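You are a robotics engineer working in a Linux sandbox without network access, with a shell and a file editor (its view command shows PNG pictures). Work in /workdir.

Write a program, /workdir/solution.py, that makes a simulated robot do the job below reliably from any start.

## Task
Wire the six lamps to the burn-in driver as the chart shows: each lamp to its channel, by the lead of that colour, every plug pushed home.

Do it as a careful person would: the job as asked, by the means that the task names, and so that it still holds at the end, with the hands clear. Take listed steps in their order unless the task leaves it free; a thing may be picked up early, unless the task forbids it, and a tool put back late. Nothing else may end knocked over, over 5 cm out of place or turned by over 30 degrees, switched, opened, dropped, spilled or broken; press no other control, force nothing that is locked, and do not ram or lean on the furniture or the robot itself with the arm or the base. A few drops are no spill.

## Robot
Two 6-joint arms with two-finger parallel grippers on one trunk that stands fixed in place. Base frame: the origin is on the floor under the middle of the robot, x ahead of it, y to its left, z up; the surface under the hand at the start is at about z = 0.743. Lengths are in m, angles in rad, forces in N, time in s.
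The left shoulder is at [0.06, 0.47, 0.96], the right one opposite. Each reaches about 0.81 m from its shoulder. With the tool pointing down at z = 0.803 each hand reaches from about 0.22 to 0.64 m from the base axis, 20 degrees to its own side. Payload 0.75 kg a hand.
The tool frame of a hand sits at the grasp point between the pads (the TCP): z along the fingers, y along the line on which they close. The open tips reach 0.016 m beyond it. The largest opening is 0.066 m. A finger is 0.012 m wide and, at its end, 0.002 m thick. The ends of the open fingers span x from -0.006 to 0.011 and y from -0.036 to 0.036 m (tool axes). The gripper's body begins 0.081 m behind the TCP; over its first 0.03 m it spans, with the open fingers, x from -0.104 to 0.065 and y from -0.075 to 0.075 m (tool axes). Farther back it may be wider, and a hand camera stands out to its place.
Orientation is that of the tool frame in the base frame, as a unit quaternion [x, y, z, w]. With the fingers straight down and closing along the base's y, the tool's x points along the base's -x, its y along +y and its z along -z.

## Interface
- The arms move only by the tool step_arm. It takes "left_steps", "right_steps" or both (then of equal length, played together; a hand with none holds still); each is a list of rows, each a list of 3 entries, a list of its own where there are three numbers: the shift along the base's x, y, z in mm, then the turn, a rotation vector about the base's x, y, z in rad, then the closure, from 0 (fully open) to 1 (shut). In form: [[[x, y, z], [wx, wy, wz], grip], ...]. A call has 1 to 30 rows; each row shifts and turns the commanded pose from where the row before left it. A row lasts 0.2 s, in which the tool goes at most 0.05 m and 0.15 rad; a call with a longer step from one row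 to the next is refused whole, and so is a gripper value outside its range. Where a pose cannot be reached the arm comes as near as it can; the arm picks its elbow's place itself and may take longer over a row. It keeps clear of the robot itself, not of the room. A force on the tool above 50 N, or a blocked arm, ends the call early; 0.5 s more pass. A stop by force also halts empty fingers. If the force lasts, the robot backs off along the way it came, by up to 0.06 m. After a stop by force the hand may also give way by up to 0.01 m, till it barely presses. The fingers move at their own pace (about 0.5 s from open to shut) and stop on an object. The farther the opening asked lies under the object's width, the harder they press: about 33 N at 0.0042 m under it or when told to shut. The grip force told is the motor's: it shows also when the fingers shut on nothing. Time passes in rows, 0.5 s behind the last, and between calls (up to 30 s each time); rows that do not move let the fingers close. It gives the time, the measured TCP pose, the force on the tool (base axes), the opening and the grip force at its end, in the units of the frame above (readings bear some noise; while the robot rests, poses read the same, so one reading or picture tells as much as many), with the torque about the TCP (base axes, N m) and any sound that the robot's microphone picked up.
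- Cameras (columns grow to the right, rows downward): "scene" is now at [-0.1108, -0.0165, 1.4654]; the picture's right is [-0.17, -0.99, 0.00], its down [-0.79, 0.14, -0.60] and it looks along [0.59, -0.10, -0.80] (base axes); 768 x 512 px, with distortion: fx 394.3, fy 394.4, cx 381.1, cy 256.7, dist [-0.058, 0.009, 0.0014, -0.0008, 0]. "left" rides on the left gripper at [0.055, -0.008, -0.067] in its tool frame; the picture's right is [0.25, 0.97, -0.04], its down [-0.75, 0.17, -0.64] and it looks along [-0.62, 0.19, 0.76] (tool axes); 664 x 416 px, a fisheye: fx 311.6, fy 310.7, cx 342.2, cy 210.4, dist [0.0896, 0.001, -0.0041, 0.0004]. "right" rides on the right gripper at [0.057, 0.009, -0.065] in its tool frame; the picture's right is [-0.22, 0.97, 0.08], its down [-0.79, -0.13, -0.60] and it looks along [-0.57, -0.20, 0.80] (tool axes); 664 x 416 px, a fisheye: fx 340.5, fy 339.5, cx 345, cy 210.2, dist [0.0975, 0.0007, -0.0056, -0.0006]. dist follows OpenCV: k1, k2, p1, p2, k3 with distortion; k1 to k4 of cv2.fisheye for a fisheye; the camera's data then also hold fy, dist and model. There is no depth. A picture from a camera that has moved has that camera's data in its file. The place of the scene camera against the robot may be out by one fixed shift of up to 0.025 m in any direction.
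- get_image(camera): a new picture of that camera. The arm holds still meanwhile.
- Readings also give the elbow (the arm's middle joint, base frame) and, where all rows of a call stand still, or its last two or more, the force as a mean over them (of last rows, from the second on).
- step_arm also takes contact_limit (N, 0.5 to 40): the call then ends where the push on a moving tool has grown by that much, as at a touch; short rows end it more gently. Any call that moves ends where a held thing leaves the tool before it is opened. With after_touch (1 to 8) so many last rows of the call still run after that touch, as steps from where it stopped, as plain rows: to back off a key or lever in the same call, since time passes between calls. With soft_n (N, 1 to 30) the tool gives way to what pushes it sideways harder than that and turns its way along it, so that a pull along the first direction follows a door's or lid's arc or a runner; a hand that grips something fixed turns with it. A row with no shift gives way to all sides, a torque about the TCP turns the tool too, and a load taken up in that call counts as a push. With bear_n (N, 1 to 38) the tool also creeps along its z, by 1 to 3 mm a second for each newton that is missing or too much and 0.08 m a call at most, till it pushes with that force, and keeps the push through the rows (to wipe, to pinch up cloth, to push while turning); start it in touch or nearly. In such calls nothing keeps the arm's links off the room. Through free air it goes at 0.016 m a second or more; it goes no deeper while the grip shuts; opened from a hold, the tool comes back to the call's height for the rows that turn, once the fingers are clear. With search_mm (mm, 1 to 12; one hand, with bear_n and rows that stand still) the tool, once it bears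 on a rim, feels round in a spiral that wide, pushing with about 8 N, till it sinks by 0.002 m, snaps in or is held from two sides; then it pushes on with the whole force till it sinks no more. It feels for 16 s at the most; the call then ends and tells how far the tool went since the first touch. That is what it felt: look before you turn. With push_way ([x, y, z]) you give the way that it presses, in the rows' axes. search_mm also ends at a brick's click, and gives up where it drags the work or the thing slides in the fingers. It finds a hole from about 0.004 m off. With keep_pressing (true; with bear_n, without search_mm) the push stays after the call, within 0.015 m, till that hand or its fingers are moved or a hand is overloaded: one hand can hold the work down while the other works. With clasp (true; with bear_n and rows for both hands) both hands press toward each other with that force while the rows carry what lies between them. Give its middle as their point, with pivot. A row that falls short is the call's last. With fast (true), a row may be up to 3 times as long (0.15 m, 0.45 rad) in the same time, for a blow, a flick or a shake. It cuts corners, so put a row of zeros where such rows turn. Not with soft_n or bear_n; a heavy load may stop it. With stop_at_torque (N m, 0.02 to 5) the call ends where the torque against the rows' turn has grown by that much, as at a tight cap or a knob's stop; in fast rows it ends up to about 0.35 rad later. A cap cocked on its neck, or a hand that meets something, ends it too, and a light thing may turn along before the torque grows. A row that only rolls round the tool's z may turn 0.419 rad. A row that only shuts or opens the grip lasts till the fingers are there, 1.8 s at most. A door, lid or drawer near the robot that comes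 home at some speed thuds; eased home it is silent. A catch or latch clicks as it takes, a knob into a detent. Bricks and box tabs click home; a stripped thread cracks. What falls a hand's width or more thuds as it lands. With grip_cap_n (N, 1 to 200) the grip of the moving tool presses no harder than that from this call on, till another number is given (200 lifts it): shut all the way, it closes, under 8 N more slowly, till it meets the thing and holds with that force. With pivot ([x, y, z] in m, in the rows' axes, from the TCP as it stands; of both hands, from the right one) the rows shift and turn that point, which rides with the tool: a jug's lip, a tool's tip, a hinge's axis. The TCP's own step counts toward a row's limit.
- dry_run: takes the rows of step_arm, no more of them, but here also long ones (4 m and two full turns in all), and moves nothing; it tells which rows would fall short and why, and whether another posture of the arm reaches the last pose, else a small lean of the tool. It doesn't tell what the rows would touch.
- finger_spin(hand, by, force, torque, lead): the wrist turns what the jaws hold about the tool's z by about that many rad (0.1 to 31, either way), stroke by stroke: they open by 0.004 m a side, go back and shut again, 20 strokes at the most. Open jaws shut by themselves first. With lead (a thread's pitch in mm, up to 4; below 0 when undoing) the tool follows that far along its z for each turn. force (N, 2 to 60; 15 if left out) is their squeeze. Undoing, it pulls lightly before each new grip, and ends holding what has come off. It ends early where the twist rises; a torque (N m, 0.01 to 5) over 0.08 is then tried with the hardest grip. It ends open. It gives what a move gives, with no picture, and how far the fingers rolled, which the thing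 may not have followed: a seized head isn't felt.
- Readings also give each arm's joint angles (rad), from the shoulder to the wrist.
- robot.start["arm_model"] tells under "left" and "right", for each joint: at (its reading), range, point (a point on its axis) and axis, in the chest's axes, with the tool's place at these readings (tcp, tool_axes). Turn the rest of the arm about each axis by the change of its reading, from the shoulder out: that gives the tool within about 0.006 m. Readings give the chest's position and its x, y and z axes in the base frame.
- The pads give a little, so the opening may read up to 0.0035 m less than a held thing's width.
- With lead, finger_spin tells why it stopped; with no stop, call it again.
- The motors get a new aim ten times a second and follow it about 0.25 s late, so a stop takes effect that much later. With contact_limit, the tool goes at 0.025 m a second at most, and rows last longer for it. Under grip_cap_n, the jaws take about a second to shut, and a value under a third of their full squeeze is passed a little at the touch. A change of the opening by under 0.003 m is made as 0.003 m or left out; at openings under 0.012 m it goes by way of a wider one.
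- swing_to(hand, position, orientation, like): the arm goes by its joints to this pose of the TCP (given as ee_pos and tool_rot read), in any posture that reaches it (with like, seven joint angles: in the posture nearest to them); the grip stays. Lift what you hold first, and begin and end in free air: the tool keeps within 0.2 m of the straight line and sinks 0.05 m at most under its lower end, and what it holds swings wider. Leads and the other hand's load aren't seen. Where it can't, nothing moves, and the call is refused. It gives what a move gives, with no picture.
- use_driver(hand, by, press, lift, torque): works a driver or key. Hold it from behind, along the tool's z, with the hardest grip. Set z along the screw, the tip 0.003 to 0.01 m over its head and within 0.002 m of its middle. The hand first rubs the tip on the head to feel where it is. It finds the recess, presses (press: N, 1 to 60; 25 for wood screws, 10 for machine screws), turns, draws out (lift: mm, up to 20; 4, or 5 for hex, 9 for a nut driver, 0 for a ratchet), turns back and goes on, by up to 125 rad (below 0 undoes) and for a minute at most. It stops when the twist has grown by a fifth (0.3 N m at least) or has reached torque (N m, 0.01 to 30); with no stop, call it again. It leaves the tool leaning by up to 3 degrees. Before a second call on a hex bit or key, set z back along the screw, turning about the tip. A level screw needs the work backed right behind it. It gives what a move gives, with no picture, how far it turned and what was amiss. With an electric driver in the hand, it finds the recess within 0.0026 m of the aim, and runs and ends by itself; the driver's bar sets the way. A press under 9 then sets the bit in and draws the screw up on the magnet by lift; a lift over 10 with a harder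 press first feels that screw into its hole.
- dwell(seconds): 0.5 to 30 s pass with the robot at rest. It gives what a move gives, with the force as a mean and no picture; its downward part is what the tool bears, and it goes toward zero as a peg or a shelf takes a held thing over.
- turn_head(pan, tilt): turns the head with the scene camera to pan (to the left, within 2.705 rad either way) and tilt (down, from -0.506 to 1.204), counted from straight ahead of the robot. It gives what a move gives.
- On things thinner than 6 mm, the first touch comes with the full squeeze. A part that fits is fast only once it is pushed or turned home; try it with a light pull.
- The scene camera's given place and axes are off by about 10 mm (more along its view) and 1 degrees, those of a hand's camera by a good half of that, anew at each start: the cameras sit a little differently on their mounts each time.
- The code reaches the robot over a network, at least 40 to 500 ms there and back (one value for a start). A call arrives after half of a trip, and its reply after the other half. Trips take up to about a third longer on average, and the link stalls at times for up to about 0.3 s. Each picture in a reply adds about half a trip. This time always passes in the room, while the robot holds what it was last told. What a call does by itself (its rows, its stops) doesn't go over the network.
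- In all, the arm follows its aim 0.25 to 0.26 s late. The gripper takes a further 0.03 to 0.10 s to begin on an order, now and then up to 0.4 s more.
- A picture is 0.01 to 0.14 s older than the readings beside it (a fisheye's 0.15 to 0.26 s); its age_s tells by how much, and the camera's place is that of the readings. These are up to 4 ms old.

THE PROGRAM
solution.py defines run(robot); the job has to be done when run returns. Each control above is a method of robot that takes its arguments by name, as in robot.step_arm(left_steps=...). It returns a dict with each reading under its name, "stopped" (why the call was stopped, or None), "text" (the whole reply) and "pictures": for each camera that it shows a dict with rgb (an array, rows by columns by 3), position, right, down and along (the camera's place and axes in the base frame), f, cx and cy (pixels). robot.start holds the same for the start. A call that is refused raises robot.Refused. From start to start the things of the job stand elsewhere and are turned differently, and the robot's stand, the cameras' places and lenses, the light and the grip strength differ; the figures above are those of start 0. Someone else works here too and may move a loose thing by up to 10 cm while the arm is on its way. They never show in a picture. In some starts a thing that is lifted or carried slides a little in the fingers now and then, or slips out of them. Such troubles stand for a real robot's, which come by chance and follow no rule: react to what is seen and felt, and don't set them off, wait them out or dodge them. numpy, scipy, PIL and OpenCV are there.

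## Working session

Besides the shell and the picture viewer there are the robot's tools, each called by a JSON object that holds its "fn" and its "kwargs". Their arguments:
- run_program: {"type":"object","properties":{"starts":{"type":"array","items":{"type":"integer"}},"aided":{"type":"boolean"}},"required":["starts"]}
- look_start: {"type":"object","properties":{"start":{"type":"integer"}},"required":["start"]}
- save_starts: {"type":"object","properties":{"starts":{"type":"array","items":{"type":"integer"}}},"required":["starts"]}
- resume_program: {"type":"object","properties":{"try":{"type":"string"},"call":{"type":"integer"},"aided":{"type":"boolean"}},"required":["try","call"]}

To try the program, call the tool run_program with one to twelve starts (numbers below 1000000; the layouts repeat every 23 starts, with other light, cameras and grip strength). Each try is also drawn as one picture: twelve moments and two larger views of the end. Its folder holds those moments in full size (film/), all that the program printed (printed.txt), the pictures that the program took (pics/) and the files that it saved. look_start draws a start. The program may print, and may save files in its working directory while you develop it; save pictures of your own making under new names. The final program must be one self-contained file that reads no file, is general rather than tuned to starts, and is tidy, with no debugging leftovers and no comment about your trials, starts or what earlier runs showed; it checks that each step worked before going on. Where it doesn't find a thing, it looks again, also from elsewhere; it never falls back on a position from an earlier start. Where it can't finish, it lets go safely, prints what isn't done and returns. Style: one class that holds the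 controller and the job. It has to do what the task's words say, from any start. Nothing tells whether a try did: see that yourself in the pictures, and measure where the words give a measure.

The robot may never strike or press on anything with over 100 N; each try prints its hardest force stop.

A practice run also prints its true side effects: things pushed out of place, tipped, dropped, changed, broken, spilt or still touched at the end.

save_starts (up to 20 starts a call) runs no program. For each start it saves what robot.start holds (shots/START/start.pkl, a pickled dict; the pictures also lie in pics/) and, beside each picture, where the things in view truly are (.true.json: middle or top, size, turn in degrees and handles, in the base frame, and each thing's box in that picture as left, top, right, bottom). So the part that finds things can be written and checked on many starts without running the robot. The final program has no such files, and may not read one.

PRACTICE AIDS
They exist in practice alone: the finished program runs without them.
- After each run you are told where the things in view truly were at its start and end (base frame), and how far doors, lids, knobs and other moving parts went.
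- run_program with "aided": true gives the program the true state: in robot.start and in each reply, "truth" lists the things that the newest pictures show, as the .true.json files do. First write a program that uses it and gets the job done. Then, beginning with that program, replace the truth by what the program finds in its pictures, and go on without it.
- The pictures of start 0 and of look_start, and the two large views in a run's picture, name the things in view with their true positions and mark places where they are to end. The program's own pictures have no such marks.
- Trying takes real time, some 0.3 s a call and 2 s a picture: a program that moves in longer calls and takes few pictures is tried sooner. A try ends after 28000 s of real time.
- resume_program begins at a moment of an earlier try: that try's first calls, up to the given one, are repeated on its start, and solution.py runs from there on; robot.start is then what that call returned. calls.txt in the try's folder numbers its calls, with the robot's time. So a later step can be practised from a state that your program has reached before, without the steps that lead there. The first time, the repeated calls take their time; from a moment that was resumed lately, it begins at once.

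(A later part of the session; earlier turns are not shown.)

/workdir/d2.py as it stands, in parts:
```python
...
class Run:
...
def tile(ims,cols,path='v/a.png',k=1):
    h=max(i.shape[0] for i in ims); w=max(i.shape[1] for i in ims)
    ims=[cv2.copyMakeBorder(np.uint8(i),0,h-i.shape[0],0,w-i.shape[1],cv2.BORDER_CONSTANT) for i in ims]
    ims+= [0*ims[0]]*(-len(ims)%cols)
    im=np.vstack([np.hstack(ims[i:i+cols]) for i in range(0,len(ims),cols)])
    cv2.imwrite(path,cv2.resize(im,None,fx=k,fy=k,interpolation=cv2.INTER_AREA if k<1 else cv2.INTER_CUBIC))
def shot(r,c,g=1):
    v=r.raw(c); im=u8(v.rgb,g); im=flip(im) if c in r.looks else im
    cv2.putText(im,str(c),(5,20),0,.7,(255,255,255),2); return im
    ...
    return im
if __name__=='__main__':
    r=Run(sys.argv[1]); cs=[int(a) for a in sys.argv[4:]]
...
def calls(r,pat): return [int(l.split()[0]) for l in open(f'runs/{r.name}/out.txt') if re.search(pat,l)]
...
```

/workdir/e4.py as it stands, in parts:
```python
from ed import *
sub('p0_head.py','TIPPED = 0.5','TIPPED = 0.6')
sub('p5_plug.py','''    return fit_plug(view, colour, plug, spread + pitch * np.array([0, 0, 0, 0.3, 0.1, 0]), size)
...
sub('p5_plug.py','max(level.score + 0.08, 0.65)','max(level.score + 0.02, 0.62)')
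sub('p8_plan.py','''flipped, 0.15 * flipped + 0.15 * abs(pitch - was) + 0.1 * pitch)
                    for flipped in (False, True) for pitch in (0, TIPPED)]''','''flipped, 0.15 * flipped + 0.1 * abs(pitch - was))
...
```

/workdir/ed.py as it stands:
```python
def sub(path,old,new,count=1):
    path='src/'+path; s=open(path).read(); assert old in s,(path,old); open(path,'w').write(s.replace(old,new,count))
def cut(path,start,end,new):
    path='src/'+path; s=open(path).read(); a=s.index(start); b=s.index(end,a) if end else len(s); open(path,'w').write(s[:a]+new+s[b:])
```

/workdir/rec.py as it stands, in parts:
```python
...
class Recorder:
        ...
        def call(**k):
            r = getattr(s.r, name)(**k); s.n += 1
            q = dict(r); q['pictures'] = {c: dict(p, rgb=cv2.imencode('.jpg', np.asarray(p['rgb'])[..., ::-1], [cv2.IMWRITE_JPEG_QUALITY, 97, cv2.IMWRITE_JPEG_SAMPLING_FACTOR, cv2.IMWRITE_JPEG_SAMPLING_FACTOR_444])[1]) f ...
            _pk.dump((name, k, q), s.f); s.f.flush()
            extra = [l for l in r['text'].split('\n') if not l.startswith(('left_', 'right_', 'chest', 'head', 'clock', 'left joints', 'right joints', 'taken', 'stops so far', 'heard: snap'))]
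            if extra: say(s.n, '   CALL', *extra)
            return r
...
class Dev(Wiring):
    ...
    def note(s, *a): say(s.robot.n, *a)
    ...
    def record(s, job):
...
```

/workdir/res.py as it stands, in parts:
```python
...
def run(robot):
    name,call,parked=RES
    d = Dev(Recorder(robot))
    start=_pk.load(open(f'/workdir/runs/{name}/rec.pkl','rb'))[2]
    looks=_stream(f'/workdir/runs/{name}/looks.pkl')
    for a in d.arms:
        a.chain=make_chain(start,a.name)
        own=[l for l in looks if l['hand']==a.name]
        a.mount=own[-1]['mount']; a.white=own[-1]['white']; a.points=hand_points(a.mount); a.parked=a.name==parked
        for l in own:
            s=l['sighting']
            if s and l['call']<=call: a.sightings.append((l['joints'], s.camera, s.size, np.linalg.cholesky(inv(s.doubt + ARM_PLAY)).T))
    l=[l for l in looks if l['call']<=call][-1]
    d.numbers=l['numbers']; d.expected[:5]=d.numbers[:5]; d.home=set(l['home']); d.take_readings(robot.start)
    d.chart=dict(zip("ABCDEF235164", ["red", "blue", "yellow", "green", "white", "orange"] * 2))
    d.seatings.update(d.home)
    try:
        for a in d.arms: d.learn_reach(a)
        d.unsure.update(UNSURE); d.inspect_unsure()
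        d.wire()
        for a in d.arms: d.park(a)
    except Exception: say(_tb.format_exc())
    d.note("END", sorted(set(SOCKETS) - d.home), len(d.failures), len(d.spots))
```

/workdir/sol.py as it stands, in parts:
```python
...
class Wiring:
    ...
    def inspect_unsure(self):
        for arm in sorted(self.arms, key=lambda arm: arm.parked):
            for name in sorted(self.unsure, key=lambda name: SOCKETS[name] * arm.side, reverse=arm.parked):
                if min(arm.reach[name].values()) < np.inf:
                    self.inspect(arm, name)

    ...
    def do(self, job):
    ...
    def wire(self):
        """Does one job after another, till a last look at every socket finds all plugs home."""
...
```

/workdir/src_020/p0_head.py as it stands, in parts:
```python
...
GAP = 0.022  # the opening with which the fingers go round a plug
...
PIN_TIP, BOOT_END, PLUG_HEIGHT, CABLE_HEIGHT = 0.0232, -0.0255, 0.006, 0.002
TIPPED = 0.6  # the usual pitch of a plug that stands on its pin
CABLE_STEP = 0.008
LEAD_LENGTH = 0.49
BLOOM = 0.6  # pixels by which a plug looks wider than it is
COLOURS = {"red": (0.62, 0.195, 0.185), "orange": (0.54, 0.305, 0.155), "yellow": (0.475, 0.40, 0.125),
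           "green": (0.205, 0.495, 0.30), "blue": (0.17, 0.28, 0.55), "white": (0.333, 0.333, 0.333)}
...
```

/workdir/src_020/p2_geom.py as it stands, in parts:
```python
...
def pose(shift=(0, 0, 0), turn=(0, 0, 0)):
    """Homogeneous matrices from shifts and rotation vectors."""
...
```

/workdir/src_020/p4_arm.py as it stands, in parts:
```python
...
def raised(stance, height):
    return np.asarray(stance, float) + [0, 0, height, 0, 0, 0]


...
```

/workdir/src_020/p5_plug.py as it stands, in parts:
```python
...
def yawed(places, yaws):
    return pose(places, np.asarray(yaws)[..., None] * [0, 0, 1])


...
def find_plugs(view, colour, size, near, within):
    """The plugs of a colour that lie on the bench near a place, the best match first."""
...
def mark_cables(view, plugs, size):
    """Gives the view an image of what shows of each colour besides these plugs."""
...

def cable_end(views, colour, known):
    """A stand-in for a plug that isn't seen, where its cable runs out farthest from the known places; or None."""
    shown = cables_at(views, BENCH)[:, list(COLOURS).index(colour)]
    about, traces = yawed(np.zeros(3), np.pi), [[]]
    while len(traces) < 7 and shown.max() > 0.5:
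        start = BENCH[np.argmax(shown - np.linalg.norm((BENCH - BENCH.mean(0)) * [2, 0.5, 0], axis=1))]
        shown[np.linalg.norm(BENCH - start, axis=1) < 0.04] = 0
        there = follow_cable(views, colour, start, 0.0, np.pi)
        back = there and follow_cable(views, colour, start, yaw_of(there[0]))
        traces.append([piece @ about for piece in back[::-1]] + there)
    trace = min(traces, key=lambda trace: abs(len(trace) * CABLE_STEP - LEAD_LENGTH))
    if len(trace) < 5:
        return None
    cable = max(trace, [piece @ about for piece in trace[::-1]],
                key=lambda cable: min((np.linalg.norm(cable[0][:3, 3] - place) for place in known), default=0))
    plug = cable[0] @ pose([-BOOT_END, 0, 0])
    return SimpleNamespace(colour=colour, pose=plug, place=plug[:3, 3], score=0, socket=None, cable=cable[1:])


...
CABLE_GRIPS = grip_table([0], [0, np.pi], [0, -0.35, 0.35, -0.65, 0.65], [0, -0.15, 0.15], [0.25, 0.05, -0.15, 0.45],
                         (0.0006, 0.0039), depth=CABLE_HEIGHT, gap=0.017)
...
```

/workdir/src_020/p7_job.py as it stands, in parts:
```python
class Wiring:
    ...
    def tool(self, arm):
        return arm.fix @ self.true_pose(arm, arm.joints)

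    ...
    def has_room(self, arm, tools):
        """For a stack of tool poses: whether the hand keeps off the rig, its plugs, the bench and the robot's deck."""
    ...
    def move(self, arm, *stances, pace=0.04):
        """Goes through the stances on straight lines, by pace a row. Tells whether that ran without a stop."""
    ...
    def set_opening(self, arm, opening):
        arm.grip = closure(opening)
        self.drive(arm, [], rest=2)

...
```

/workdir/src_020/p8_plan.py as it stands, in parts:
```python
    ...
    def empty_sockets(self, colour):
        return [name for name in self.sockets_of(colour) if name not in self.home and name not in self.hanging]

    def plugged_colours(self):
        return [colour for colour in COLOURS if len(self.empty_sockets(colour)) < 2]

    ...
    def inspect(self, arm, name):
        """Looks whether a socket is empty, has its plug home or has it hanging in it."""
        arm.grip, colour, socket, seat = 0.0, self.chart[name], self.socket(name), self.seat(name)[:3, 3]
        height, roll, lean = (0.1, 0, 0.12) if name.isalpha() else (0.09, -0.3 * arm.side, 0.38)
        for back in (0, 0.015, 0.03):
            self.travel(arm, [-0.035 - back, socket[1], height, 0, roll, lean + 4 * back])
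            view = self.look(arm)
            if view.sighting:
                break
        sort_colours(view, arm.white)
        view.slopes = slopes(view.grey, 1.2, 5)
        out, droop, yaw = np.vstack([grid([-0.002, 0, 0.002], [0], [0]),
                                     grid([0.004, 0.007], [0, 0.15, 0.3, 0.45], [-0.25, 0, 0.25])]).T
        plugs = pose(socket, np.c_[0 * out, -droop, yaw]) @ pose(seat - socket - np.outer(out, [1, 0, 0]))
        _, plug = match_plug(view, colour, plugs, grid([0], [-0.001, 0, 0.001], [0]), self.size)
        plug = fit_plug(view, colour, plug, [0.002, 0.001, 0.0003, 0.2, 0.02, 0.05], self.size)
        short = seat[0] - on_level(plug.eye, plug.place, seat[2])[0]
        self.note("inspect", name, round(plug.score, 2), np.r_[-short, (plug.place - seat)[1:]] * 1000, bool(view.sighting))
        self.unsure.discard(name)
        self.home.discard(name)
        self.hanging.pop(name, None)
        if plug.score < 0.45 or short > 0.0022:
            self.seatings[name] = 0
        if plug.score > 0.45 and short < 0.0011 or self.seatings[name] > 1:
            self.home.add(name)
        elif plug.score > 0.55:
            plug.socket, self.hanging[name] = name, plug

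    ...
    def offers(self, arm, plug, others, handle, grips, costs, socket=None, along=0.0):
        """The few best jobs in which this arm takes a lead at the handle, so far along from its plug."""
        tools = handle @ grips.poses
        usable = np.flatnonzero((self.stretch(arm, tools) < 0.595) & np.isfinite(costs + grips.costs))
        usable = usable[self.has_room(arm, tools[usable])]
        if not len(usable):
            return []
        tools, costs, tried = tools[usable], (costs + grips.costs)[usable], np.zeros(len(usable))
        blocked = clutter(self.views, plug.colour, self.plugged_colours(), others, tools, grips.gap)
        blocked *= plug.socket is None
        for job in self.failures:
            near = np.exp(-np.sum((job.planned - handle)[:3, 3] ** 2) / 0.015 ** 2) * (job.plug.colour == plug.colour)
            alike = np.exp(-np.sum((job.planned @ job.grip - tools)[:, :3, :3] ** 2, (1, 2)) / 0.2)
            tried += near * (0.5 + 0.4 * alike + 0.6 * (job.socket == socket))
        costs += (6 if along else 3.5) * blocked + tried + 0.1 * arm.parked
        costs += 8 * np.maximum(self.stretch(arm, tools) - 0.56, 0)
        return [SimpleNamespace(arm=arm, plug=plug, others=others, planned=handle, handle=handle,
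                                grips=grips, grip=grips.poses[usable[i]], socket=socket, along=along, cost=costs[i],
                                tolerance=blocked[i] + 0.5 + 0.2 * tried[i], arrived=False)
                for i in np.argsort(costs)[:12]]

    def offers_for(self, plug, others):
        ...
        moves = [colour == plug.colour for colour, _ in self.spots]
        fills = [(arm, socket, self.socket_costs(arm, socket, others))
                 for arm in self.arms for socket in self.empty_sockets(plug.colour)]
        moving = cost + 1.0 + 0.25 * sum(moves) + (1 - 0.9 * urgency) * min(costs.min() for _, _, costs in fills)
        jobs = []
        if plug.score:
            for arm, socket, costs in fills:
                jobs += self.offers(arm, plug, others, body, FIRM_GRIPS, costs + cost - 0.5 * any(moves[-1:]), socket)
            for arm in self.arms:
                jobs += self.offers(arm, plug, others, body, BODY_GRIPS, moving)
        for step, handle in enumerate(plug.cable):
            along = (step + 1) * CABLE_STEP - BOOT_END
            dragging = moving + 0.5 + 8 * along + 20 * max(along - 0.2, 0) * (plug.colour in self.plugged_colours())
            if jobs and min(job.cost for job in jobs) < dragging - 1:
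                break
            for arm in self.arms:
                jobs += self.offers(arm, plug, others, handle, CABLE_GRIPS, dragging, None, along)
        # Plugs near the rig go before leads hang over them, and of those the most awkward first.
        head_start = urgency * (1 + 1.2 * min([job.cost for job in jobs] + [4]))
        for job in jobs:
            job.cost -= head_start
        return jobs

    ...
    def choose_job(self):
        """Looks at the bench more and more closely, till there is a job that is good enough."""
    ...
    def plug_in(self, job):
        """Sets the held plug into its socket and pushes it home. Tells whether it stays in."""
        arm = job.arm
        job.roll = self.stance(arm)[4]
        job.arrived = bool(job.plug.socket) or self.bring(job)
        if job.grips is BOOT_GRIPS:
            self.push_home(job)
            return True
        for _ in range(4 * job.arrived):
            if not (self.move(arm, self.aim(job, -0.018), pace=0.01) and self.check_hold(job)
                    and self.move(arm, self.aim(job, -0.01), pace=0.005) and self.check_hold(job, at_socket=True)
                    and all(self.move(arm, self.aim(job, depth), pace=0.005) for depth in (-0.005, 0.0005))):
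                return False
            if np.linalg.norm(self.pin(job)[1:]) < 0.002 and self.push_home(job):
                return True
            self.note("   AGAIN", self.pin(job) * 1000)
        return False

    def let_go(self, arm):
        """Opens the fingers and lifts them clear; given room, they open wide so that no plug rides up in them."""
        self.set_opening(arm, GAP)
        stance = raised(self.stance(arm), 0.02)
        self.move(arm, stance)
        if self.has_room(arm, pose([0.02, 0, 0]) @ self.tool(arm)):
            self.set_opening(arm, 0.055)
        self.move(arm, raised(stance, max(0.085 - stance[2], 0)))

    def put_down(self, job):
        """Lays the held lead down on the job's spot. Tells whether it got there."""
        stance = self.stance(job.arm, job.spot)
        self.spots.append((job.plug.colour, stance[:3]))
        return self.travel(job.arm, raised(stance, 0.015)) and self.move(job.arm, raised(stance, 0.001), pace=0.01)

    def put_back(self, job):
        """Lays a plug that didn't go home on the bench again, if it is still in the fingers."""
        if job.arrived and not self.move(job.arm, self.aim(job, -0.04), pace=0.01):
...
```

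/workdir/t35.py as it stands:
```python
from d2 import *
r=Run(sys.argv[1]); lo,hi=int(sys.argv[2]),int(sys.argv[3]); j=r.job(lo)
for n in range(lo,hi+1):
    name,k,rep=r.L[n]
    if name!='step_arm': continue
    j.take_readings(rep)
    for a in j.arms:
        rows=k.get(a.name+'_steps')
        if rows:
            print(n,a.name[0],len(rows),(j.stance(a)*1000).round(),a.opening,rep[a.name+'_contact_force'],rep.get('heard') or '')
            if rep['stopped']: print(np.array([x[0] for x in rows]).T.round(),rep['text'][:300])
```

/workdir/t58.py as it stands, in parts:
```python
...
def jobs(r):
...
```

```bash
cd /workdir && python3 lg.py -f 020_start83 020_start84 020_start85 020_start86 | cut -c1-230
```

```text
== 020_start83
268 r white 6 a0.0 c0.44 t0.5 (-126,-331,803) s11.2 pin[0.7,-1.6,-0.7]r0.5/0.535 4.9/29 6.3/25 7.6/20 9.8/17 10.0/34 289:STOP 10.1/3 i6:0.91[-1.6,-0.1] FAILED
309 l white 6 a0.0 c0.55 t0.5 (-35,-95,38) s6.4 pin[7.3,1.1,-0.3]r-0.25/0.559 7.1/30 7.1/7 7.3/15 7.4/14 7.4/17 7.8/19 7.9/29 7.8/29 7.9/36 i6:1.0[-5.2,0.0] FAILED
346 l green 1 a0.0 c0.69 t0.5 (-142,-27,1306) s11.2 AGAIN[1.0,-2.1,-0.3] pin[-0.2,-0.8,0.1]r-0.0/0.482 2.4/8 3.8/26 5.2/30 7.1/29 9.5/34* seat9.5/30 i6:1.0[-5.2,0.0]
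577 l yellow C a0.0 c3.01 t0.95 (-341,108,-3256) refit0.95/0.36 blk1.0 i6:1.0[-5.4,0.1] FAILED
849 END [] 3 5
real 1834 cpu 152 MB 220
== 020_start84
331 r orange F a0.0 c1.16 t0.61 (-205,-110,1380) s11.6 pin[-0.7,0.7,-0.7]r0.0/0.373 -0.4/18 -0.3/18 -0.3/24 2.3/16 3.3/32 6.5/30* seat7.0/31 iF:1.0[-1.2,-0.1] FAILED
621 r orange N a0.0 c2.54 t0.59 (-294,-157,-2002)>(-247,-107) blk1.0 FAILED
723 END [] 2 4
real 1613 cpu 121 MB 216
== 020_start85
332 l blue B a0.0 c0.73 t0.5 (-314,85,-1570) 338:REACH FAILED
469 l green 1 a0.0 c1.15 t0.5 (-198,-6,1294) s11.3 479:REACH pin[0.1,-1.3,-0.8]r-0.3/0.521 2.3/24 3.7/28 4.7/23 6.3/35 9.2/31* seat10.0/39 i1:1.0[-0.0,-0.2]
512 r orange F a0.0 c1.19 t0.59 (-253,-161,900) s11.3 pin[1.1,0.3,0.4]r0.0/0.386 1.4/21 1.5/19 1.5/26 1.6/38 1.6/34 1.7/40 1.7/46 535:STOP 1.0/8 AGAIN[1.0,-0.1,-0.4] pin[1.0,0.5,-0.7]r0.0/0.386 1.8/20 2.4/25 2.7/22 2.9/29 5.7/27 9
568 l blue 3 a0.0 c1.86 t0.65 (-313,86,-1633) 573:REACH 574:REACH 575:REACH 576:REACH FAILED
690 l blue 3 a0.0 c0.61 t0.5 (-268,75,-3575) s14.8 FAILED
717 l blue 3 a0.0 c2.09 t0.8 (-269,75,-3562) s14.8 FAILED
744 l blue N a0.034 c2.97 t0.5 (-241,68,-2967)>(-257,24) s4.3 FAILED
802 l blue 3 a0.0 c0.5 t0.5 (-217,146,238) refit0.93/0.64 refit0.93/0.59 s15.4 FAILED
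826 l blue 3 a0.0 c1.99 t0.8 (-218,146,232) refit0.92/0.61 refit0.93/0.59 s15.4 FAILED
850 l blue N a0.034 c3.13 t0.51 (-240,137,945)>(-245,192) FAILED
870 l blue 3 a0.0 c3.4 t1.05 (-218,148,245) refit0.93/0.68 refit0.93/0.6 s15.3 FAILED
894 l blue N a0.066 c3.42 t0.51 (-263,146,-1058)>(-282,204) FAILED
914 l blue N a0.089 c3.6 t0.51 (-268,171,-1449)>(-233,216) FAILED
934 l blue N a0.121 c3.81 t0.5 (-265,203,-1752)>(-233,240) s0.0 FAILED
960 l blue N a0.05 c3.99 t0.65 (-254,133,-142)>(-269,204) FAILED
980 l blue N a0.153 c4.06 t0.5 (-256,235,-1634)>(-233,276) s0.0 FAILED
1034 l blue 3 a0.0 c0.43 t0.5 (-178,142,-3043) s16.2 FAILED
1061 l blue 3 a0.0 c1.93 t0.8 (-178,142,-3050) s16.2 FAILED
1088 l blue 3 a0.0 c3.33 t1.06 (-178,142,-3041) s16.0 FAILED
1143 l blue 3 a0.0 c0.79 t0.55 (-242,231,-3008) s15.0 FAILED
1227 END [] 18 7
real 2302 cpu 164 MB 219
== 020_start86
242 r white 6 a0.0 c0.66 t0.5 (-245,-26,1810) s12.2 pin[0.3,0.9,-0.3]r0.5/0.538 2.7/31 4.3/10 7.1/36 9.2/35* 263:STOP seat9.3/7 i6:0.97[0.3,0.0]
283 l yellow 5 a0.0 c0.6 t0.5 (-129,123,-1728) s12.0 pin[0.6,-1.2,-0.2]r-0.5/0.517 2.0/35 6.0/26 9.6/35* 302:STOP seat9.7/12 i5:0.99[-0.0,-0.0]
322 l green 1 a0.0 c0.5 t0.5 (-203,-53,753) MISS1 s12.2 pin[0.8,1.5,-0.4]r-0.0/0.474 3.2/21 4.6/20 6.3/23 7.8/31 8.3/39 11.4/32* seat11.5/38 i1:1.0[0.2,-0.2]
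367 r orange F a0.0 c1.15 t0.57 (-219,-128,1892) MISS1 blk1.0 FAILED
388 l red A a0.0 c1.21 t0.73 (-206,84,1625) MISS1 s13.2 held0.99/0.92[-1.4,3.7,379.6]0.013 pin[-1.5,0.7,-1.3]r-0.0/0.359 -0.2/9 0.2/17 1.4/19 3.0/24 7.0/31* seat7.2/37 iA:1.0[-0.7,-0.1]
431 r green D a0.0 c0.99 t0.51 (-173,-34,1318) MISS1 blk1.0 FAILED
452 l red 2 a0.0 c1.25 t0.65 (-150,-30,-1132) MISS1 s13.0 i2:0.26[-3.4,0.0] FAILED
486 l green N a0.0 c0.26 t0.5 (-108,-50,-571)>(-163,-107) MISS1 s12.0
515 r green D a0.0 c0.08 t0.5 (-157,-106,-643) MISS1 s12.0 pin[0.6,0.9,0.5]r0.4/0.521 3.0/27 4.0/32 6.2/21 7.9/40 9.5/25 11.9/32* seat12.0/44 iD:0.99[-0.1,-0.1]
559 l red 2 a0.0 c0.71 t0.57 (-183,-41,-684) MISS1 refit0.87/0.5 refit0.81/0.47 s4.2 FAILED
584 l red 2 a0.0 c1.7 t0.71 (-186,-40,-370) MISS1 refit0.74/0.47 refit0.81/0.46 s0.0 FAILED
610 r orange N a0.034 c2.37 t0.5 (-212,-157,1941)>(-306,-179) MISS1 s1.9
640 r orange F a0.0 c1.36 t0.77 (-233,-127,1230) MISS1 s12.0 pin[0.1,0.4,-0.4]r0.0/0.457 2.7/19 4.2/24 6.6/25 7.6/27 10.6/31* seat11.4/39 iF:1.0[-0.3,-0.1]
684 r orange N a0.0 c2.01 t0.51 (-251,-167,1797)>(-271,-71) MISS1 s12.2
713 l orange 4 a0.0 c2.32 t0.95 (-252,-83,1381) MISS1 s12.4 pin[-0.3,0.8,-0.0]r-0.3/0.52 1.6/15 3.0/24 4.5/17 6.9/34 9.2/27* seat9.2/32 i4:1.0[-0.1,-0.1]
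757 l red 2 a0.0 c2.94 t1.0 (-180,-37,-551) MISS1 s12.4 held0.83/1.0[-6.7,2.0,690.3]0.0124 i2:0.26[-3.4,0.0] FAILED
789 l red 2 a0.0 c0.9 t0.72 (-258,-3,-608) MISS1 s7.3 FAILED
815 l red 2 a0.0 c1.54 t0.8 (-260,-7,-729) MISS1 s0.0 FAILED
841 l red 2 a0.0 c3.55 t1.15 (-264,-2,-632) MISS1 s0.0 FAILED
867 l red N a0.041 c4.26 t0.65 (-289,21,-1022)>(-257,84) MISS1 s2.9
897 l red 2 a0.0 c0.28 t0.56 (-236,64,-748) MISS1 s12.0 pin[-0.0,-0.9,0.4]r-0.0/0.503 2.8/24 5.5/27 7.3/36 8.7/36 10.2/44* i2:1.0[-0.5,-0.1]
975 l blue N a0.057 c5.29 t0.51 (-322,84,-2824)>(-173,-47) MISS110 s1.8
1063 END [] 9 9
real 2356 cpu 200 MB 271
```

```bash
cd /workdir && export OMP_NUM_THREADS=1 OPENBLAS_NUM_THREADS=1 && python3 lg.py 020_start83 | grep -i "white" | cut -c1-260; python3 t35.py 020_start83 278 292 | grep -v "^left_\|^clock\|^ *\["; python3 t35.py 020_start83 310 332 | grep -v "^left_\|^clock\|^ *\["; grep -h "inspect D" runs/020_start78/out.txt | tail -5; python3 lg.py 020_start78 | tail -6 | cut -c1-260; python3 - <<'E'
from d2 import *
r=Run('020_start83')
cs=[c for c in r.looks if 276<c<336]; print(cs)
ins=calls(r,'inspect 6')
tile([shot(r,c) for c in (cs[1],ins[0],ins[1],ins[2])],2,k=0.75)
E
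```

```text
84 r white N a0.0 c-1.38 t0.5 (-31,-132,573)>(-169,-388) s11.2
138 r white E a0.0 c-0.28 t0.5 (-109,-206,1287) s11.2 pin[-0.3,0.2,-0.5]r0.0/0.478 1.5/15 1.9/20 4.6/29 8.2/17* seat9.0/35 iE:0.99[-0.9,-0.1]
268 r white 6 a0.0 c0.44 t0.5 (-126,-331,803) s11.2 pin[0.7,-1.6,-0.7]r0.5/0.535 4.9/29 6.3/25 7.6/20 9.8/17 10.0/34 289:STOP 10.1/3 i6:0.91[-1.6,-0.1] FAILED
309 l white 6 a0.0 c0.55 t0.5 (-35,-95,38) s6.4 pin[7.3,1.1,-0.3]r-0.25/0.559 7.1/30 7.1/7 7.3/15 7.4/14 7.4/17 7.8/19 7.9/29 7.8/29 7.9/36 i6:1.0[-5.2,0.0] FAILED
603 r white 6 a0.0 c2.55 t0.71 (-21,-94,8) s11.2 pin[-0.4,-0.6,-0.6]r0.25/0.574 0.5/33 2.4/36 7.1/12* seat8.1/44 i6:1.0[-0.7,-0.0]
278 r 5 [-42. -92.  41.  -0. 502. 388.] 0.0112 [0.0, 0.4, -5.4] 
280 r 4 [-39. -94.  39. -19. 502. 384.] 0.0112 [-15.9, -17.5, 4.6] 
282 r 5 [-34. -92.  39.  -2. 500. 394.] 0.0112 [-12.0, -11.6, 4.4] 
283 r 5 [-27. -95.  39.  -2. 500. 397.] 0.0112 [-16.6, -18.3, 3.5] 
284 r 6 [-23. -97.  40. -10. 502. 390.] 0.0112 [-21.9, -18.3, 4.5] 
285 r 6 [-22. -95.  39.  -7. 504. 386.] 0.0112 [-22.1, -11.3, 5.1] 
286 r 6 [-21. -94.  38.  -2. 505. 391.] 0.0112 [-19.6, -4.3, 2.2] 
287 r 6 [-18. -94.  38. -11. 508. 387.] 0.0112 [-16.7, 1.9, 1.7] 
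288 r 6 [-18. -94.  38.  -9. 507. 382.] 0.0112 [-32.7, -7.1, 5.2] 
289 r 6 [-18. -94.  38.  -8. 503. 383.] 0.0112 [-0.3, -0.7, 2.5] 
290 r 2 [-17. -93.  39.  -7. 511. 386.] 0.0221 [10.2, 11.7, -0.5] 
291 r 5 [-19. -94.  49. -15. 494. 364.] 0.0221 [-5.6, -6.0, -7.2] 
292 r 6 [-17. -93.  82.  -2. 508. 390.] 0.0221 [10.6, 9.6, -7.5] 
310 l 14 [ -37.  -95.   84.   32. -250.  367.] 0.0221 [-17.5, 20.1, 1.7] 
311 l 6 [ -37.  -95.   59.   36. -250.  376.] 0.0221 [2.1, -1.8, 4.2] 
312 l 6 [ -35.  -97.   41.   41. -256.  380.] 0.0221 [-4.1, 3.2, 4.8] 
313 l 4 [ -36.  -95.   38.   36. -248.  371.] 0.0221 [0.7, -2.1, 4.3] 
314 l 2 [ -36.  -95.   38.   36. -248.  371.] 0.0064 [6.1, -6.7, 4.7] 
315 l 6 [ -36.  -98.   26.  -10. -489.  374.] 0.0061 [18.3, -23.2, 0.1] 
316 l 6 [ -36.  -97.   26.  -12. -487.  370.] 0.0064 [-6.6, -2.9, -0.4] 
317 l 6 [ -36.  -97.   26.  -10. -487.  370.] 0.0064 [3.4, -14.9, 0.2] 
318 l 6 [ -36.  -97.   26.  -15. -485.  373.] 0.0064 [-5.0, -13.5, 0.1] 
319 l 6 [ -36.  -97.   26.  -17. -485.  372.] 0.0064 [-15.8, -6.5, -0.5] 
320 l 6 [ -36.  -96.   26.  -13. -487.  371.] 0.0064 [-14.3, -12.0, 1.1] 
321 l 6 [ -36.  -96.   26.  -13. -487.  372.] 0.0064 [-28.6, -2.0, -0.4] 
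322 l 6 [ -36.  -97.   27.   -9. -486.  368.] 0.0064 [-28.5, -4.7, -0.4] 
323 l 6 [ -36.  -97.   26.  -10. -485.  369.] 0.0064 [-36.4, -0.1, 0.1] 
324 l 6 [ -36.  -96.   27.  -10. -486.  368.] 0.0064 [-7.7, -3.7, 5.0] 
325 l 6 [ -36.  -96.   26.  -14. -483.  371.] 0.0064 [-7.3, 4.6, 4.7] 
326 l 2 [ -36.  -97.   27.  -13. -488.  367.] 0.0221 [2.6, -3.9, -0.3] 
327 l 5 [ -35.  -93.   36.    6. -472.  349.] 0.0221 [-2.5, 1.1, -9.2] 
328 l 2 [ -34.  -92.   37.    3. -474.  352.] 0.055 [-3.7, 2.1, -8.4] 
329 l 6 [ -36. -100.   88.   -6. -494.  364.] 0.055 [7.0, -6.9, -6.9] 
330 l 9 [ -34.  -94.   92.   -9. -301.  390.] 0.0659 [-18.4, 20.0, 0.9] 
332 l 14 [-246.  -71.  171.   14.   -2. -342.] 0.0659 [17.1, -22.7, -0.1] 
907 inspect D 0.19 [-8.7 4.1 -6.1] True
1003 inspect D 0.97 [-1.1 0.5 -0.1] True
1007 inspect D 0.97 [-1.1 0.5 -0.1] True
1060 inspect D 0.93 [-1.4 0.9 -0.1] True
1123 inspect D 0.93 [-1.5 0.9 -0.0] True
945 r green D a0.0 c1.74 t0.78 (-232,-127,2317) blk1.0 FAILED
970 r green D a0.0 c3.18 t1.08 (-231,-127,2318) blk1.0 blk1.0 s12.0 pin[0.6,-0.3,0.3]r0.4/0.525 2.0/27 2.2/19 2.7/27 2.8/20 5.4/32 7.0/29 9.7/33* seat9.9/33 iD:0.97[-1.1,-0.1]
1043 r green D a0.0 c0.1 t0.5 (-35,-198,-25) s7.2 pin[8.2,2.2,0.1]r0.01/0.554 8.7/11 8.8/25 8.8/17 8.9/26 9.0/28 9.1/42 1054:STOP 8.9/3 iD:0.93[-1.4,-0.1]
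1078 l red A a0.0 c0.1 t0.5 (-35,348,26) s6.6 pin[8.3,0.1,-0.6]r-0.0/0.381 8.7/9 8.7/15 9.2/16 9.2/21 9.3/32 9.3/39 9.4/34 iA:1.0[-0.8,-0.1]
1124 END [] 12 5
real 2753 cpu 189 MB 224
[279, 281, 294, 296, 298, 300, 303, 305, 307, 309, 331, 333, 335]
```

View /workdir/v/a.png

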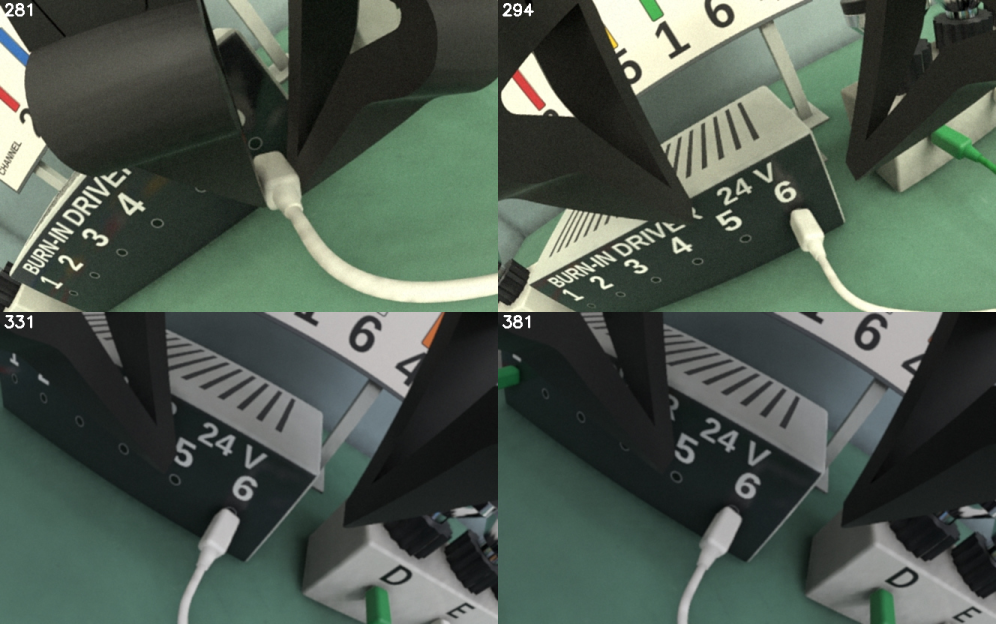

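```bash
cd /workdir && export OMP_NUM_THREADS=1 OPENBLAS_NUM_THREADS=1 && grep -h "inspect E" runs/020_start80/out.txt; grep -h "inspect F" runs/020_start84/out.txt; grep -h "inspect A" runs/020_start78/out.txt;  grep -h "inspect D" runs/020_start87/out.txt; python3 - <<'E'
from ed import *
sub('p8_plan.py','''        usable = usable[self.has_room(arm, tools[usable])]
''','''        usable = usable[self.has_room(arm, tools[usable]) | bool(plug.socket)]
''')
sub('p8_plan.py','''        job.roll = self.stance(arm)[4]
''','''        job.roll = self.stance(arm)[4]
        job.held = job.held @ pose(turn=[job.roll, 0, 0])
''')
cut('p8_plan.py','    def let_go(','    def put_down(','''    def let_go(self, arm):
        """Opens the fingers and lifts them clear; given room, they open wide so that no plug rides up in them.

        If that is hindered, a lead loops round them: they narrow again and slip out of it upward.
        """
        self.set_opening(arm, GAP)
        self.move(arm, raised(self.stance(arm), 0.02))
        stance, height = self.stance(arm), 0.085
        if self.has_room(arm, pose([0.02, 0, 0]) @ self.tool(arm)):
            self.set_opening(arm, 0.055)
            if arm.opening < 0.053 or np.linalg.norm((self.stance(arm) - stance)[:3]) > 0.006:
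                self.note("   LOOPED", arm.opening)
                self.set_opening(arm, 0.014)
                stance, height = self.stance(arm), stance[2] + 0.08
        self.move(arm, raised(stance, max(height - stance[2], 0)))

''')
cut('p8_plan.py','''        for step, handle in enumerate(plug.cable):''','''            for arm in self.arms:
                jobs += self.offers(arm, plug, others, handle, CABLE_GRIPS''','''        pieces = [(step * CABLE_STEP - BOOT_END, piece, True) for step, piece in enumerate(plug.cable, 1)]
        pieces += [(LEAD_LENGTH - step * CABLE_STEP - BOOT_END, piece @ ABOUT, False)
                   for mate in others if mate.colour == plug.colour for step, piece in enumerate(mate.cable, 1)][::-1]
        for along, handle, own in pieces:
            dragging = moving + 0.5 + 8 * along + 20 * max(along - 0.2, 0) * (plug.colour in self.plugged_colours())
            if jobs and min(job.cost for job in jobs) < dragging - 1:
                break
''')
E
grep -n "yawed(np.zeros(3), np.pi\|about" src/p5_plug.py src/p8_plan.py
```

```text
147 inspect E 0.99 [-1.2 -0.1 -0.1] True
193 inspect E 0.99 [-1.0 -0.0 -0.1] True
830 inspect E 0.99 [-0.9 -0.4 -0.1] True
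360 inspect F 1.0 [-1.2 -0.2 -0.1] True
393 inspect F 1.0 [-1.2 0.1 -0.1] True
713 inspect F 1.0 [-1.1 0.2 -0.1] True
136 inspect A 1.0 [-1.0 0.0 -0.1] True
1014 inspect A 1.0 [-1.2 -0.5 -0.2] True
1063 inspect A 1.0 [-1.2 -0.6 -0.2] True
1098 inspect A 1.0 [-0.8 -0.1 -0.1] True
1116 inspect A 1.0 [-0.9 -0.1 -0.1] True
334 inspect D 1.0 [-0.3 0.1 -0.1] True
941 inspect D 1.0 [-1.1 0.1 -0.1] True
976 inspect D 1.0 [-1.0 -0.1 -0.1] True
1036 inspect D 1.0 [-0.9 -0.2 -0.1] True
1108 inspect D 1.0 [-1.0 -0.2 -0.1] True
src/p5_plug.py:125:    """The best fit of a plug that lies level, or that its lead tips onto its pin, about where an eye saw it."""
src/p5_plug.py:215:    about, traces = yawed(np.zeros(3), np.pi), [[]]
src/p5_plug.py:221:        traces.append([piece @ about for piece in back[::-1]] + there)
src/p5_plug.py:225:    cable = max(trace, [piece @ about for piece in trace[::-1]],
src/p5_plug.py:251:    """A plug's pose without its turn about the pin."""
src/p5_plug.py:257:    """Poses of the tool about what it grips, the fingertips at most depth below that, and how awkward each is.
src/p8_plan.py:256:            handle = unrolled(plug.pose) @ yawed(np.zeros(3), np.pi * flipped)
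```

```bash
cd /workdir && export OMP_NUM_THREADS=1 OPENBLAS_NUM_THREADS=1 && python3 - <<'E'
from ed import *
cut('p8_plan.py','''        pieces = [(step * CABLE_STEP - BOOT_END, piece, True)''','''        for job in jobs:
            job.cost -= head_start''','''        for pieces in cable_pieces(plug, others):
            for along, handle in pieces:
                dragging = moving + 0.5 + 8 * along + 20 * max(along - 0.2, 0) * (plug.colour in self.plugged_colours())
                if jobs and min(job.cost for job in jobs) < dragging - 1:
                    break
                for arm in self.arms:
                    jobs += self.offers(arm, plug, others, handle, CABLE_GRIPS, dragging, None, along)
            if jobs:
                break
        # Plugs near the rig go before leads hang over them, and of those the most awkward first.
        head_start = urgency * (1 + 1.2 * min([job.cost for job in jobs] + [6]))
''')
sub('p5_plug.py','''def cable_end(''','''def cable_pieces(plug, others):
    """A plug's cable as seen from its own end, and from the other one: how far along each piece is, and its pose."""
    near = [(step * CABLE_STEP - BOOT_END, piece) for step, piece in enumerate(plug.cable, 1)]
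    far = [(LEAD_LENGTH - step * CABLE_STEP - BOOT_END, piece @ ABOUT_TURN)
           for other in others if other.colour == plug.colour for step, piece in enumerate(other.cable[:40], 1)]
    return near, far[::-1]


def cable_end(''')
sub('p5_plug.py','about, traces = yawed(np.zeros(3), np.pi), [[]]','traces = [[]]')
sub('p5_plug.py','piece @ about ','piece @ ABOUT_TURN ',2)
sub('p0_head.py','CABLE_STEP = 0.008\n','ABOUT_TURN = np.diag([-1.0, -1, 1, 1])\nCABLE_STEP = 0.008\n')
sub('p0_head.py','ABOUT_TURN =','''SHORTFALLS = (0.0011, 0.0014, 0.0022)  # how far out a plug that is home may look: unheard, snapped in, pushed again
ABOUT_TURN =''')
sub('p8_plan.py','''        if plug.score < 0.45 or short > 0.0022:
            self.seatings[name] = 0
        if plug.score > 0.45 and short < 0.0011 or self.seatings[name] > 1:
''','''        if plug.score < 0.45 or short > max(SHORTFALLS):
            self.seatings[name] = 0
        if plug.score > 0.45 and short < SHORTFALLS[min(self.seatings[name], 2)]:
''')
E
sh build.sh; python3 fin.py; python3 chk.py final.py | grep -i "undefined\|unused"; cat > t66.py <<'E'
# replays choose_job on recorded surveys: python3 t66.py RUN call...
from d2 import *
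def replay(R,hi):
    cs=sorted(c for c in R.looks if c<=hi); k=len(cs)
    while R.looks[cs[k-1]]['sighting'] is None and R.looks[cs[k-1]]['opening']>0.06: k-=1
    cs=cs[k:]; j=R.job(hi); todo=[cs]
    def survey(x,z,lean):
        for c in (todo.pop() if todo else []):
            view=R.view(c); y=view.camera[1,3]
            view.plugs = [plug for colour in COLOURS if j.empty_sockets(colour) for plug in find_plugs(view, colour, j.size, np.array([x + 0.08, y]), 0.23)]
            mark_cables(view, [plug for plug in view.plugs if plug.score > 0.6], j.size); j.views.append(view)
    j.survey=survey; j.note=lambda *a:0
    job=j.choose_job()
    if job: print(R.name,hi,job.arm.name, job.plug.colour, job.socket, round(job.along,3), round(job.cost,2), j.stance(job.arm, job.handle @ job.grip) * 1000, job.spot is not None and j.stance(job.arm, job.spot) * 1000)
    return j,job
if __name__=='__main__':
    R=Run(sys.argv[1])
    for c in sys.argv[2:]: replay(R,int(c))
E
python3 t66.py 020_start82 54; python3 t66.py 018_start59 54
```

```text
1614 lines
020_start82 54 left red None 0.42 -2.08 [ -47.3  308.2    5.9  675.6 -150.   450. ] [-234.   252.     5.9 -555.3 -150.   450. ]
018_start59 54 left red None 0.42 -2.07 [ -43.1  312.1    5.9  751.3 -150.   450. ] [-234.   264.     5.9 -588.4 -150.   450. ]
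```

```bash
cd /workdir && python3 - <<'E'
s=open('res.py').read()
s=s.replace("name,call,parked=RES","name,call,parked,code=RES[__import__('os').getcwd().split('start')[-1]]")
s=s.replace("""        d.unsure.update(UNSURE); d.inspect_unsure()
        d.wire()
""","""        def jobs(n):
            for _ in range(n):
                job=d.choose_job()
                if not job: return
                d.record(job); d.do(job)
        exec(code,dict(globals(),d=d,jobs=jobs))
""")
open('res.py','w').write(s)
E
(cat sol.py rec.py res.py; cat <<'E'
RES={'82':('020_start82',39,'right','jobs(5)'),
     '77':('020_start77',635,'right','d.let_go(d.arms[0]); jobs(1)'),
     '83':('020_start83',294,'left','d.unsure.add("6"); d.inspect_unsure(); jobs(2)')}
E
) > solution.py; python3 chk.py solution.py | grep -i "undefined"
```

```text
(no output)
```

{"fn": "resume_program", "kwargs": {"try": "020_start82", "call": 39}}

```text
start 82: the program ran to its end; ended at 418 s after 141 calls; force stops 0; side effects: none; picture: runs/021_start82/film.png
truly, at the start (base frame, m): red lead middle [0.505, 0.391, 0.8]; red plug middle [0.437, 0.333, 0.755], turned -62.0 degrees; red plug middle [0.501, 0.248, 0.755], turned 162.0 degrees; blue lead middle [0.323, 0.468, 0.751]; blue plug middle [0.253, 0.343, 0.755], turned -149.0 degrees; blue plug middle [0.305, 0.326, 0.755], turned -88.0 degrees; yellow lead middle [0.379, 0.348, 0.751]; yellow plug middle [0.354, 0.206, 0.755], turned 109.0 degrees; yellow plug middle [0.402, 0.206, 0.755], turned 106.0 degrees; green lead middle [0.464, -0.164, 0.752]; green plug middle [0.442, -0.028, 0.755], turned -83.0 degrees; green plug middle [0.464, -0.017, 0.755], turned -160.0 degrees; white lead middle [0.43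, -0.088, 0.757]; white plug middle [0.418, 0.054, 0.755], turned 63.0 degrees; white plug middle [0.465, 0.047, 0.755], turned -97.0 degrees; orange lead middle [0.388, -0.071, 0.752]
truly, at the end (base frame, m): red lead middle [0.325, 0.468, 0.761]; red plug middle [0.325, 0.353, 0.763], turned -131.0 degrees; red plug middle [0.412, 0.387, 0.755], turned -172.0 degrees; blue lead middle [0.315, 0.467, 0.752]; blue plug middle [0.251, 0.338, 0.755], turned -132.0 degrees; blue plug middle [0.299, 0.326, 0.755], turned 66.0 degrees; yellow lead middle [0.374, 0.348, 0.751]; yellow plug middle [0.353, 0.207, 0.755], turned 113.0 degrees; yellow plug middle [0.401, 0.206, 0.755], turned -138.0 degrees; green lead middle [0.327, -0.212, 0.754]; green plug middle [0.373, -0.109, 0.755], turned -18.0 degrees; green plug middle [0.425, -0.08, 0.755], turned 176.0 degrees; white lead middle [0.317, -0.017, 0.757]; white plug middle [0.418, 0.057, 0.756], turned -142.0 degrees; white plug middle [0.352, 0.125, 0.755], turned 118.0 degrees; orange lead middle [0.371, -0.085, 0.752]
```

```bash
cd /workdir && python3 lg.py 021_start82 | cut -c1-200; python3 - <<'E'
import cv2,glob,numpy as np
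f=sorted(glob.glob('runs/021_start82/job*.jpg')); cv2.imwrite('v/a.png',np.vstack([cv2.imread(p)[:340] for p in (f[0],f[1],f[-1])]))
E
```

```text
== 021_start82
15 l red N a0.428 c-2.09 t0.5 (-53,303,785)>(-233,252) s2.4
45 l red N a0.483 c-2.18 t0.5 (-234,251,1894)>(-233,36) blk1.0 FAILED
67 r green N a0.284 c-1.92 t0.5 (-46,-407,-780)>(-245,-420) s2.7
97 l red N a0.226 c-1.79 t0.5 (-42,287,-709)>(-209,384) s1.5
126 r white N a0.0 c-1.36 t0.5 (-43,-91,981)>(-163,-13) s11.1
141 END ['1', '2', '3', '4', '5', '6', 'A', 'B', 'C', 'D', 'E', 'F'] 1 4
```

View /workdir/v/a.png

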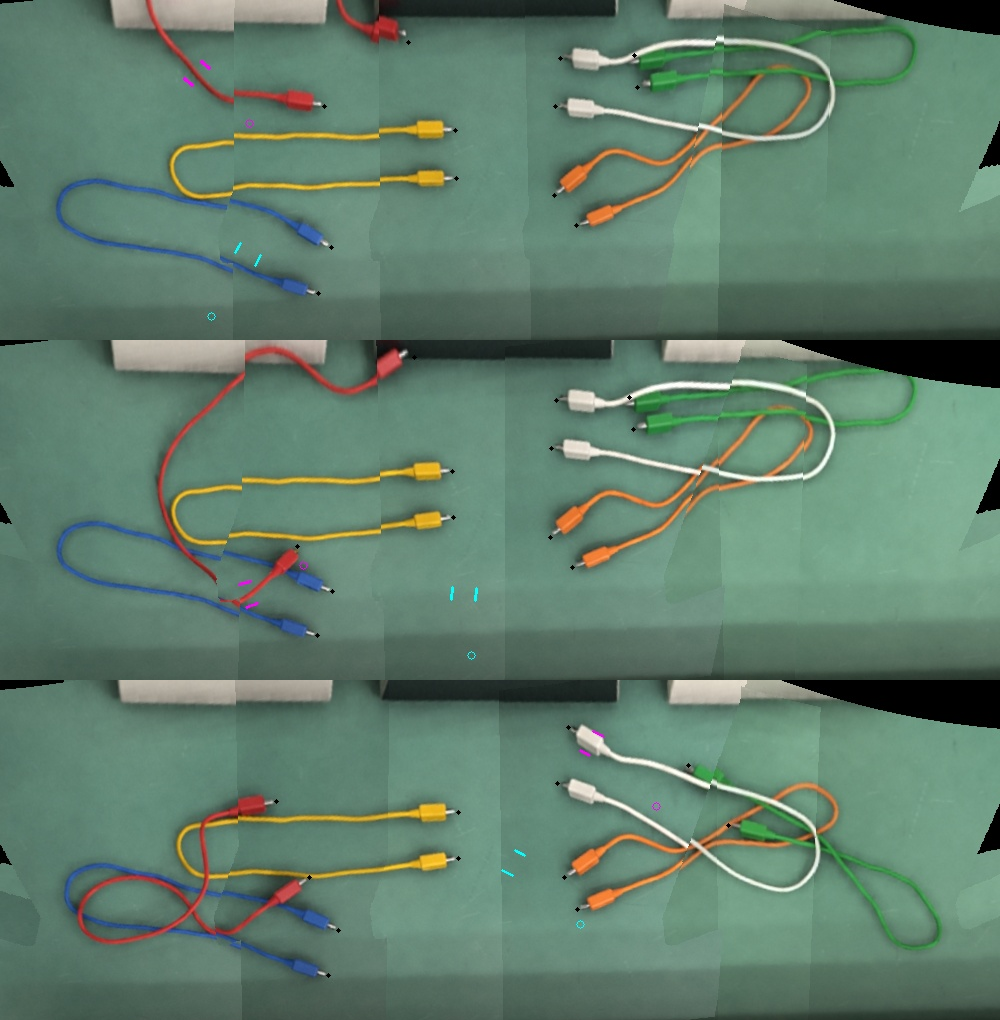

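{"fn": "resume_program", "kwargs": {"try": "020_start77", "call": 635}}

```text
start 77: the program ran to its end; ended at 1369 s after 31 calls; force stops 1, the hardest at 50 N; side effects: none; picture: runs/022_start77/film.png
truly, at the start (base frame, m): red lead middle [0.472, 0.411, 0.744]; red plug middle [0.503, 0.305, 0.748], turned -113.0 degrees; red plug middle [0.524, 0.268, 0.747], turned 141.0 degrees; blue lead middle [0.333, 0.29, 0.744]; blue plug middle [0.334, 0.147, 0.747], turned 117.0 degrees; blue plug middle [0.381, 0.157, 0.747], turned 91.0 degrees; yellow lead middle [0.327, 0.447, 0.744]; yellow plug middle [0.344, 0.311, 0.747], turned -98.0 degrees; yellow plug middle [0.392, 0.323, 0.747], turned -79.0 degrees; green lead middle [0.404, -0.034, 0.747]; green plug middle [0.39, 0.114, 0.748], turned -51.0 degrees; green plug middle [0.401, 0.079, 0.747], turned -72.0 degrees; white lead middle [0.46, 0.03, 0.745]; white plug middle [0.464, 0.175, 0.747], turned -67.0 degrees; white plug middle [0.534, 0.154, 0.747], turned -135.0 degrees; orange lead middle [0.342, -0.044, 0.744]
truly, at the end (base frame, m): red lead middle [0.429, 0.384, 0.764]; red plug middle [0.528, 0.246, 0.78], turned -128.0 degrees; red plug middle [0.504, 0.534, 0.78], turned 94.0 degrees; blue lead middle [0.435, 0.315, 0.76]; blue plug middle [0.51, 0.464, 0.78], turned 127.0 degrees; blue plug middle [0.531, 0.209, 0.78], turned 154.0 degrees; yellow lead middle [0.425, 0.266, 0.766]; yellow plug middle [0.537, 0.135, 0.78], turned -72.0 degrees; yellow plug middle [0.515, 0.395, 0.78], turned -48.0 degrees; green lead middle [0.417, 0.171, 0.761]; green plug middle [0.524, 0.282, 0.78], turned -56.0 degrees; green plug middle [0.387, 0.284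, 0.751], turned -75.0 degrees; white lead middle [0.412, 0.022, 0.753]; white plug middle [0.54, 0.098, 0.78], turned 99.0 degrees; white plug middle [0.411, 0.161, 0.747], turned -108.0 degrees; orange lead middle [0.187, 0.062, 0.718]
```

{"fn": "resume_program", "kwargs": {"try": "020_start83", "call": 294}}

```text
start 83: the program ran to its end; ended at 745 s after 79 calls; force stops 1, the hardest at 50 N; side effects: none; picture: runs/023_start83/film.png
truly, at the start (base frame, m): red lead middle [0.492, 0.399, 0.739]; red plug middle [0.423, 0.25, 0.742], turned 39.0 degrees; red plug middle [0.519, 0.291, 0.742], turned -78.0 degrees; blue lead middle [0.326, 0.221, 0.741]; blue plug middle [0.307, 0.115, 0.742], turned -56.0 degrees; blue plug middle [0.326, 0.057, 0.742], turned 78.0 degrees; yellow lead middle [0.38, 0.293, 0.739]; yellow plug middle [0.235, 0.219, 0.743], turned -139.0 degrees; yellow plug middle [0.4, 0.136, 0.742], turned 148.0 degrees; green lead middle [0.383, -0.027, 0.739]; green plug middle [0.437, 0.106, 0.742], turned 59.0 degrees; green plug middle [0.478, 0.081, 0.742], turned 50.0 degrees; white lead middle [0.411, -0.145, 0.739]; white plug middle [0.447, -0.015, 0.742], turned -129.0 degrees; white plug middle [0.505, -0.025, 0.742], turned -91.0 degrees; orange lead middle [0.28, -0.156, 0.74]
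truly, at the end (base frame, m): red lead middle [0.456, 0.368, 0.74]; red plug middle [0.416, 0.243, 0.742], turned 75.0 degrees; red plug middle [0.377, 0.424, 0.743], turned 151.0 degrees; blue lead middle [0.348, 0.314, 0.75]; blue plug middle [0.308, 0.117, 0.742], turned -112.0 degrees; blue plug middle [0.549, 0.372, 0.777], turned -7.0 degrees; yellow lead middle [0.378, 0.294, 0.739]; yellow plug middle [0.234, 0.219, 0.743], turned -138.0 degrees; yellow plug middle [0.4, 0.136, 0.742], turned 109.0 degrees; green lead middle [0.37, -0.076, 0.745]; green plug middle [0.518, -0.106, 0.776], turned 116.0 degrees; green plug middle [0.4, 0.078, 0.742], turned -47.0 degrees; white lead middle [0.413, -0.071, 0.757]; white plug middle [0.514, -0.177, 0.776], turned 6.0 degrees; white plug middle [0.526, 0.003, 0.777], turned 94.0 degrees; orange lead middle [0.303, -0.222, 0.747]
```

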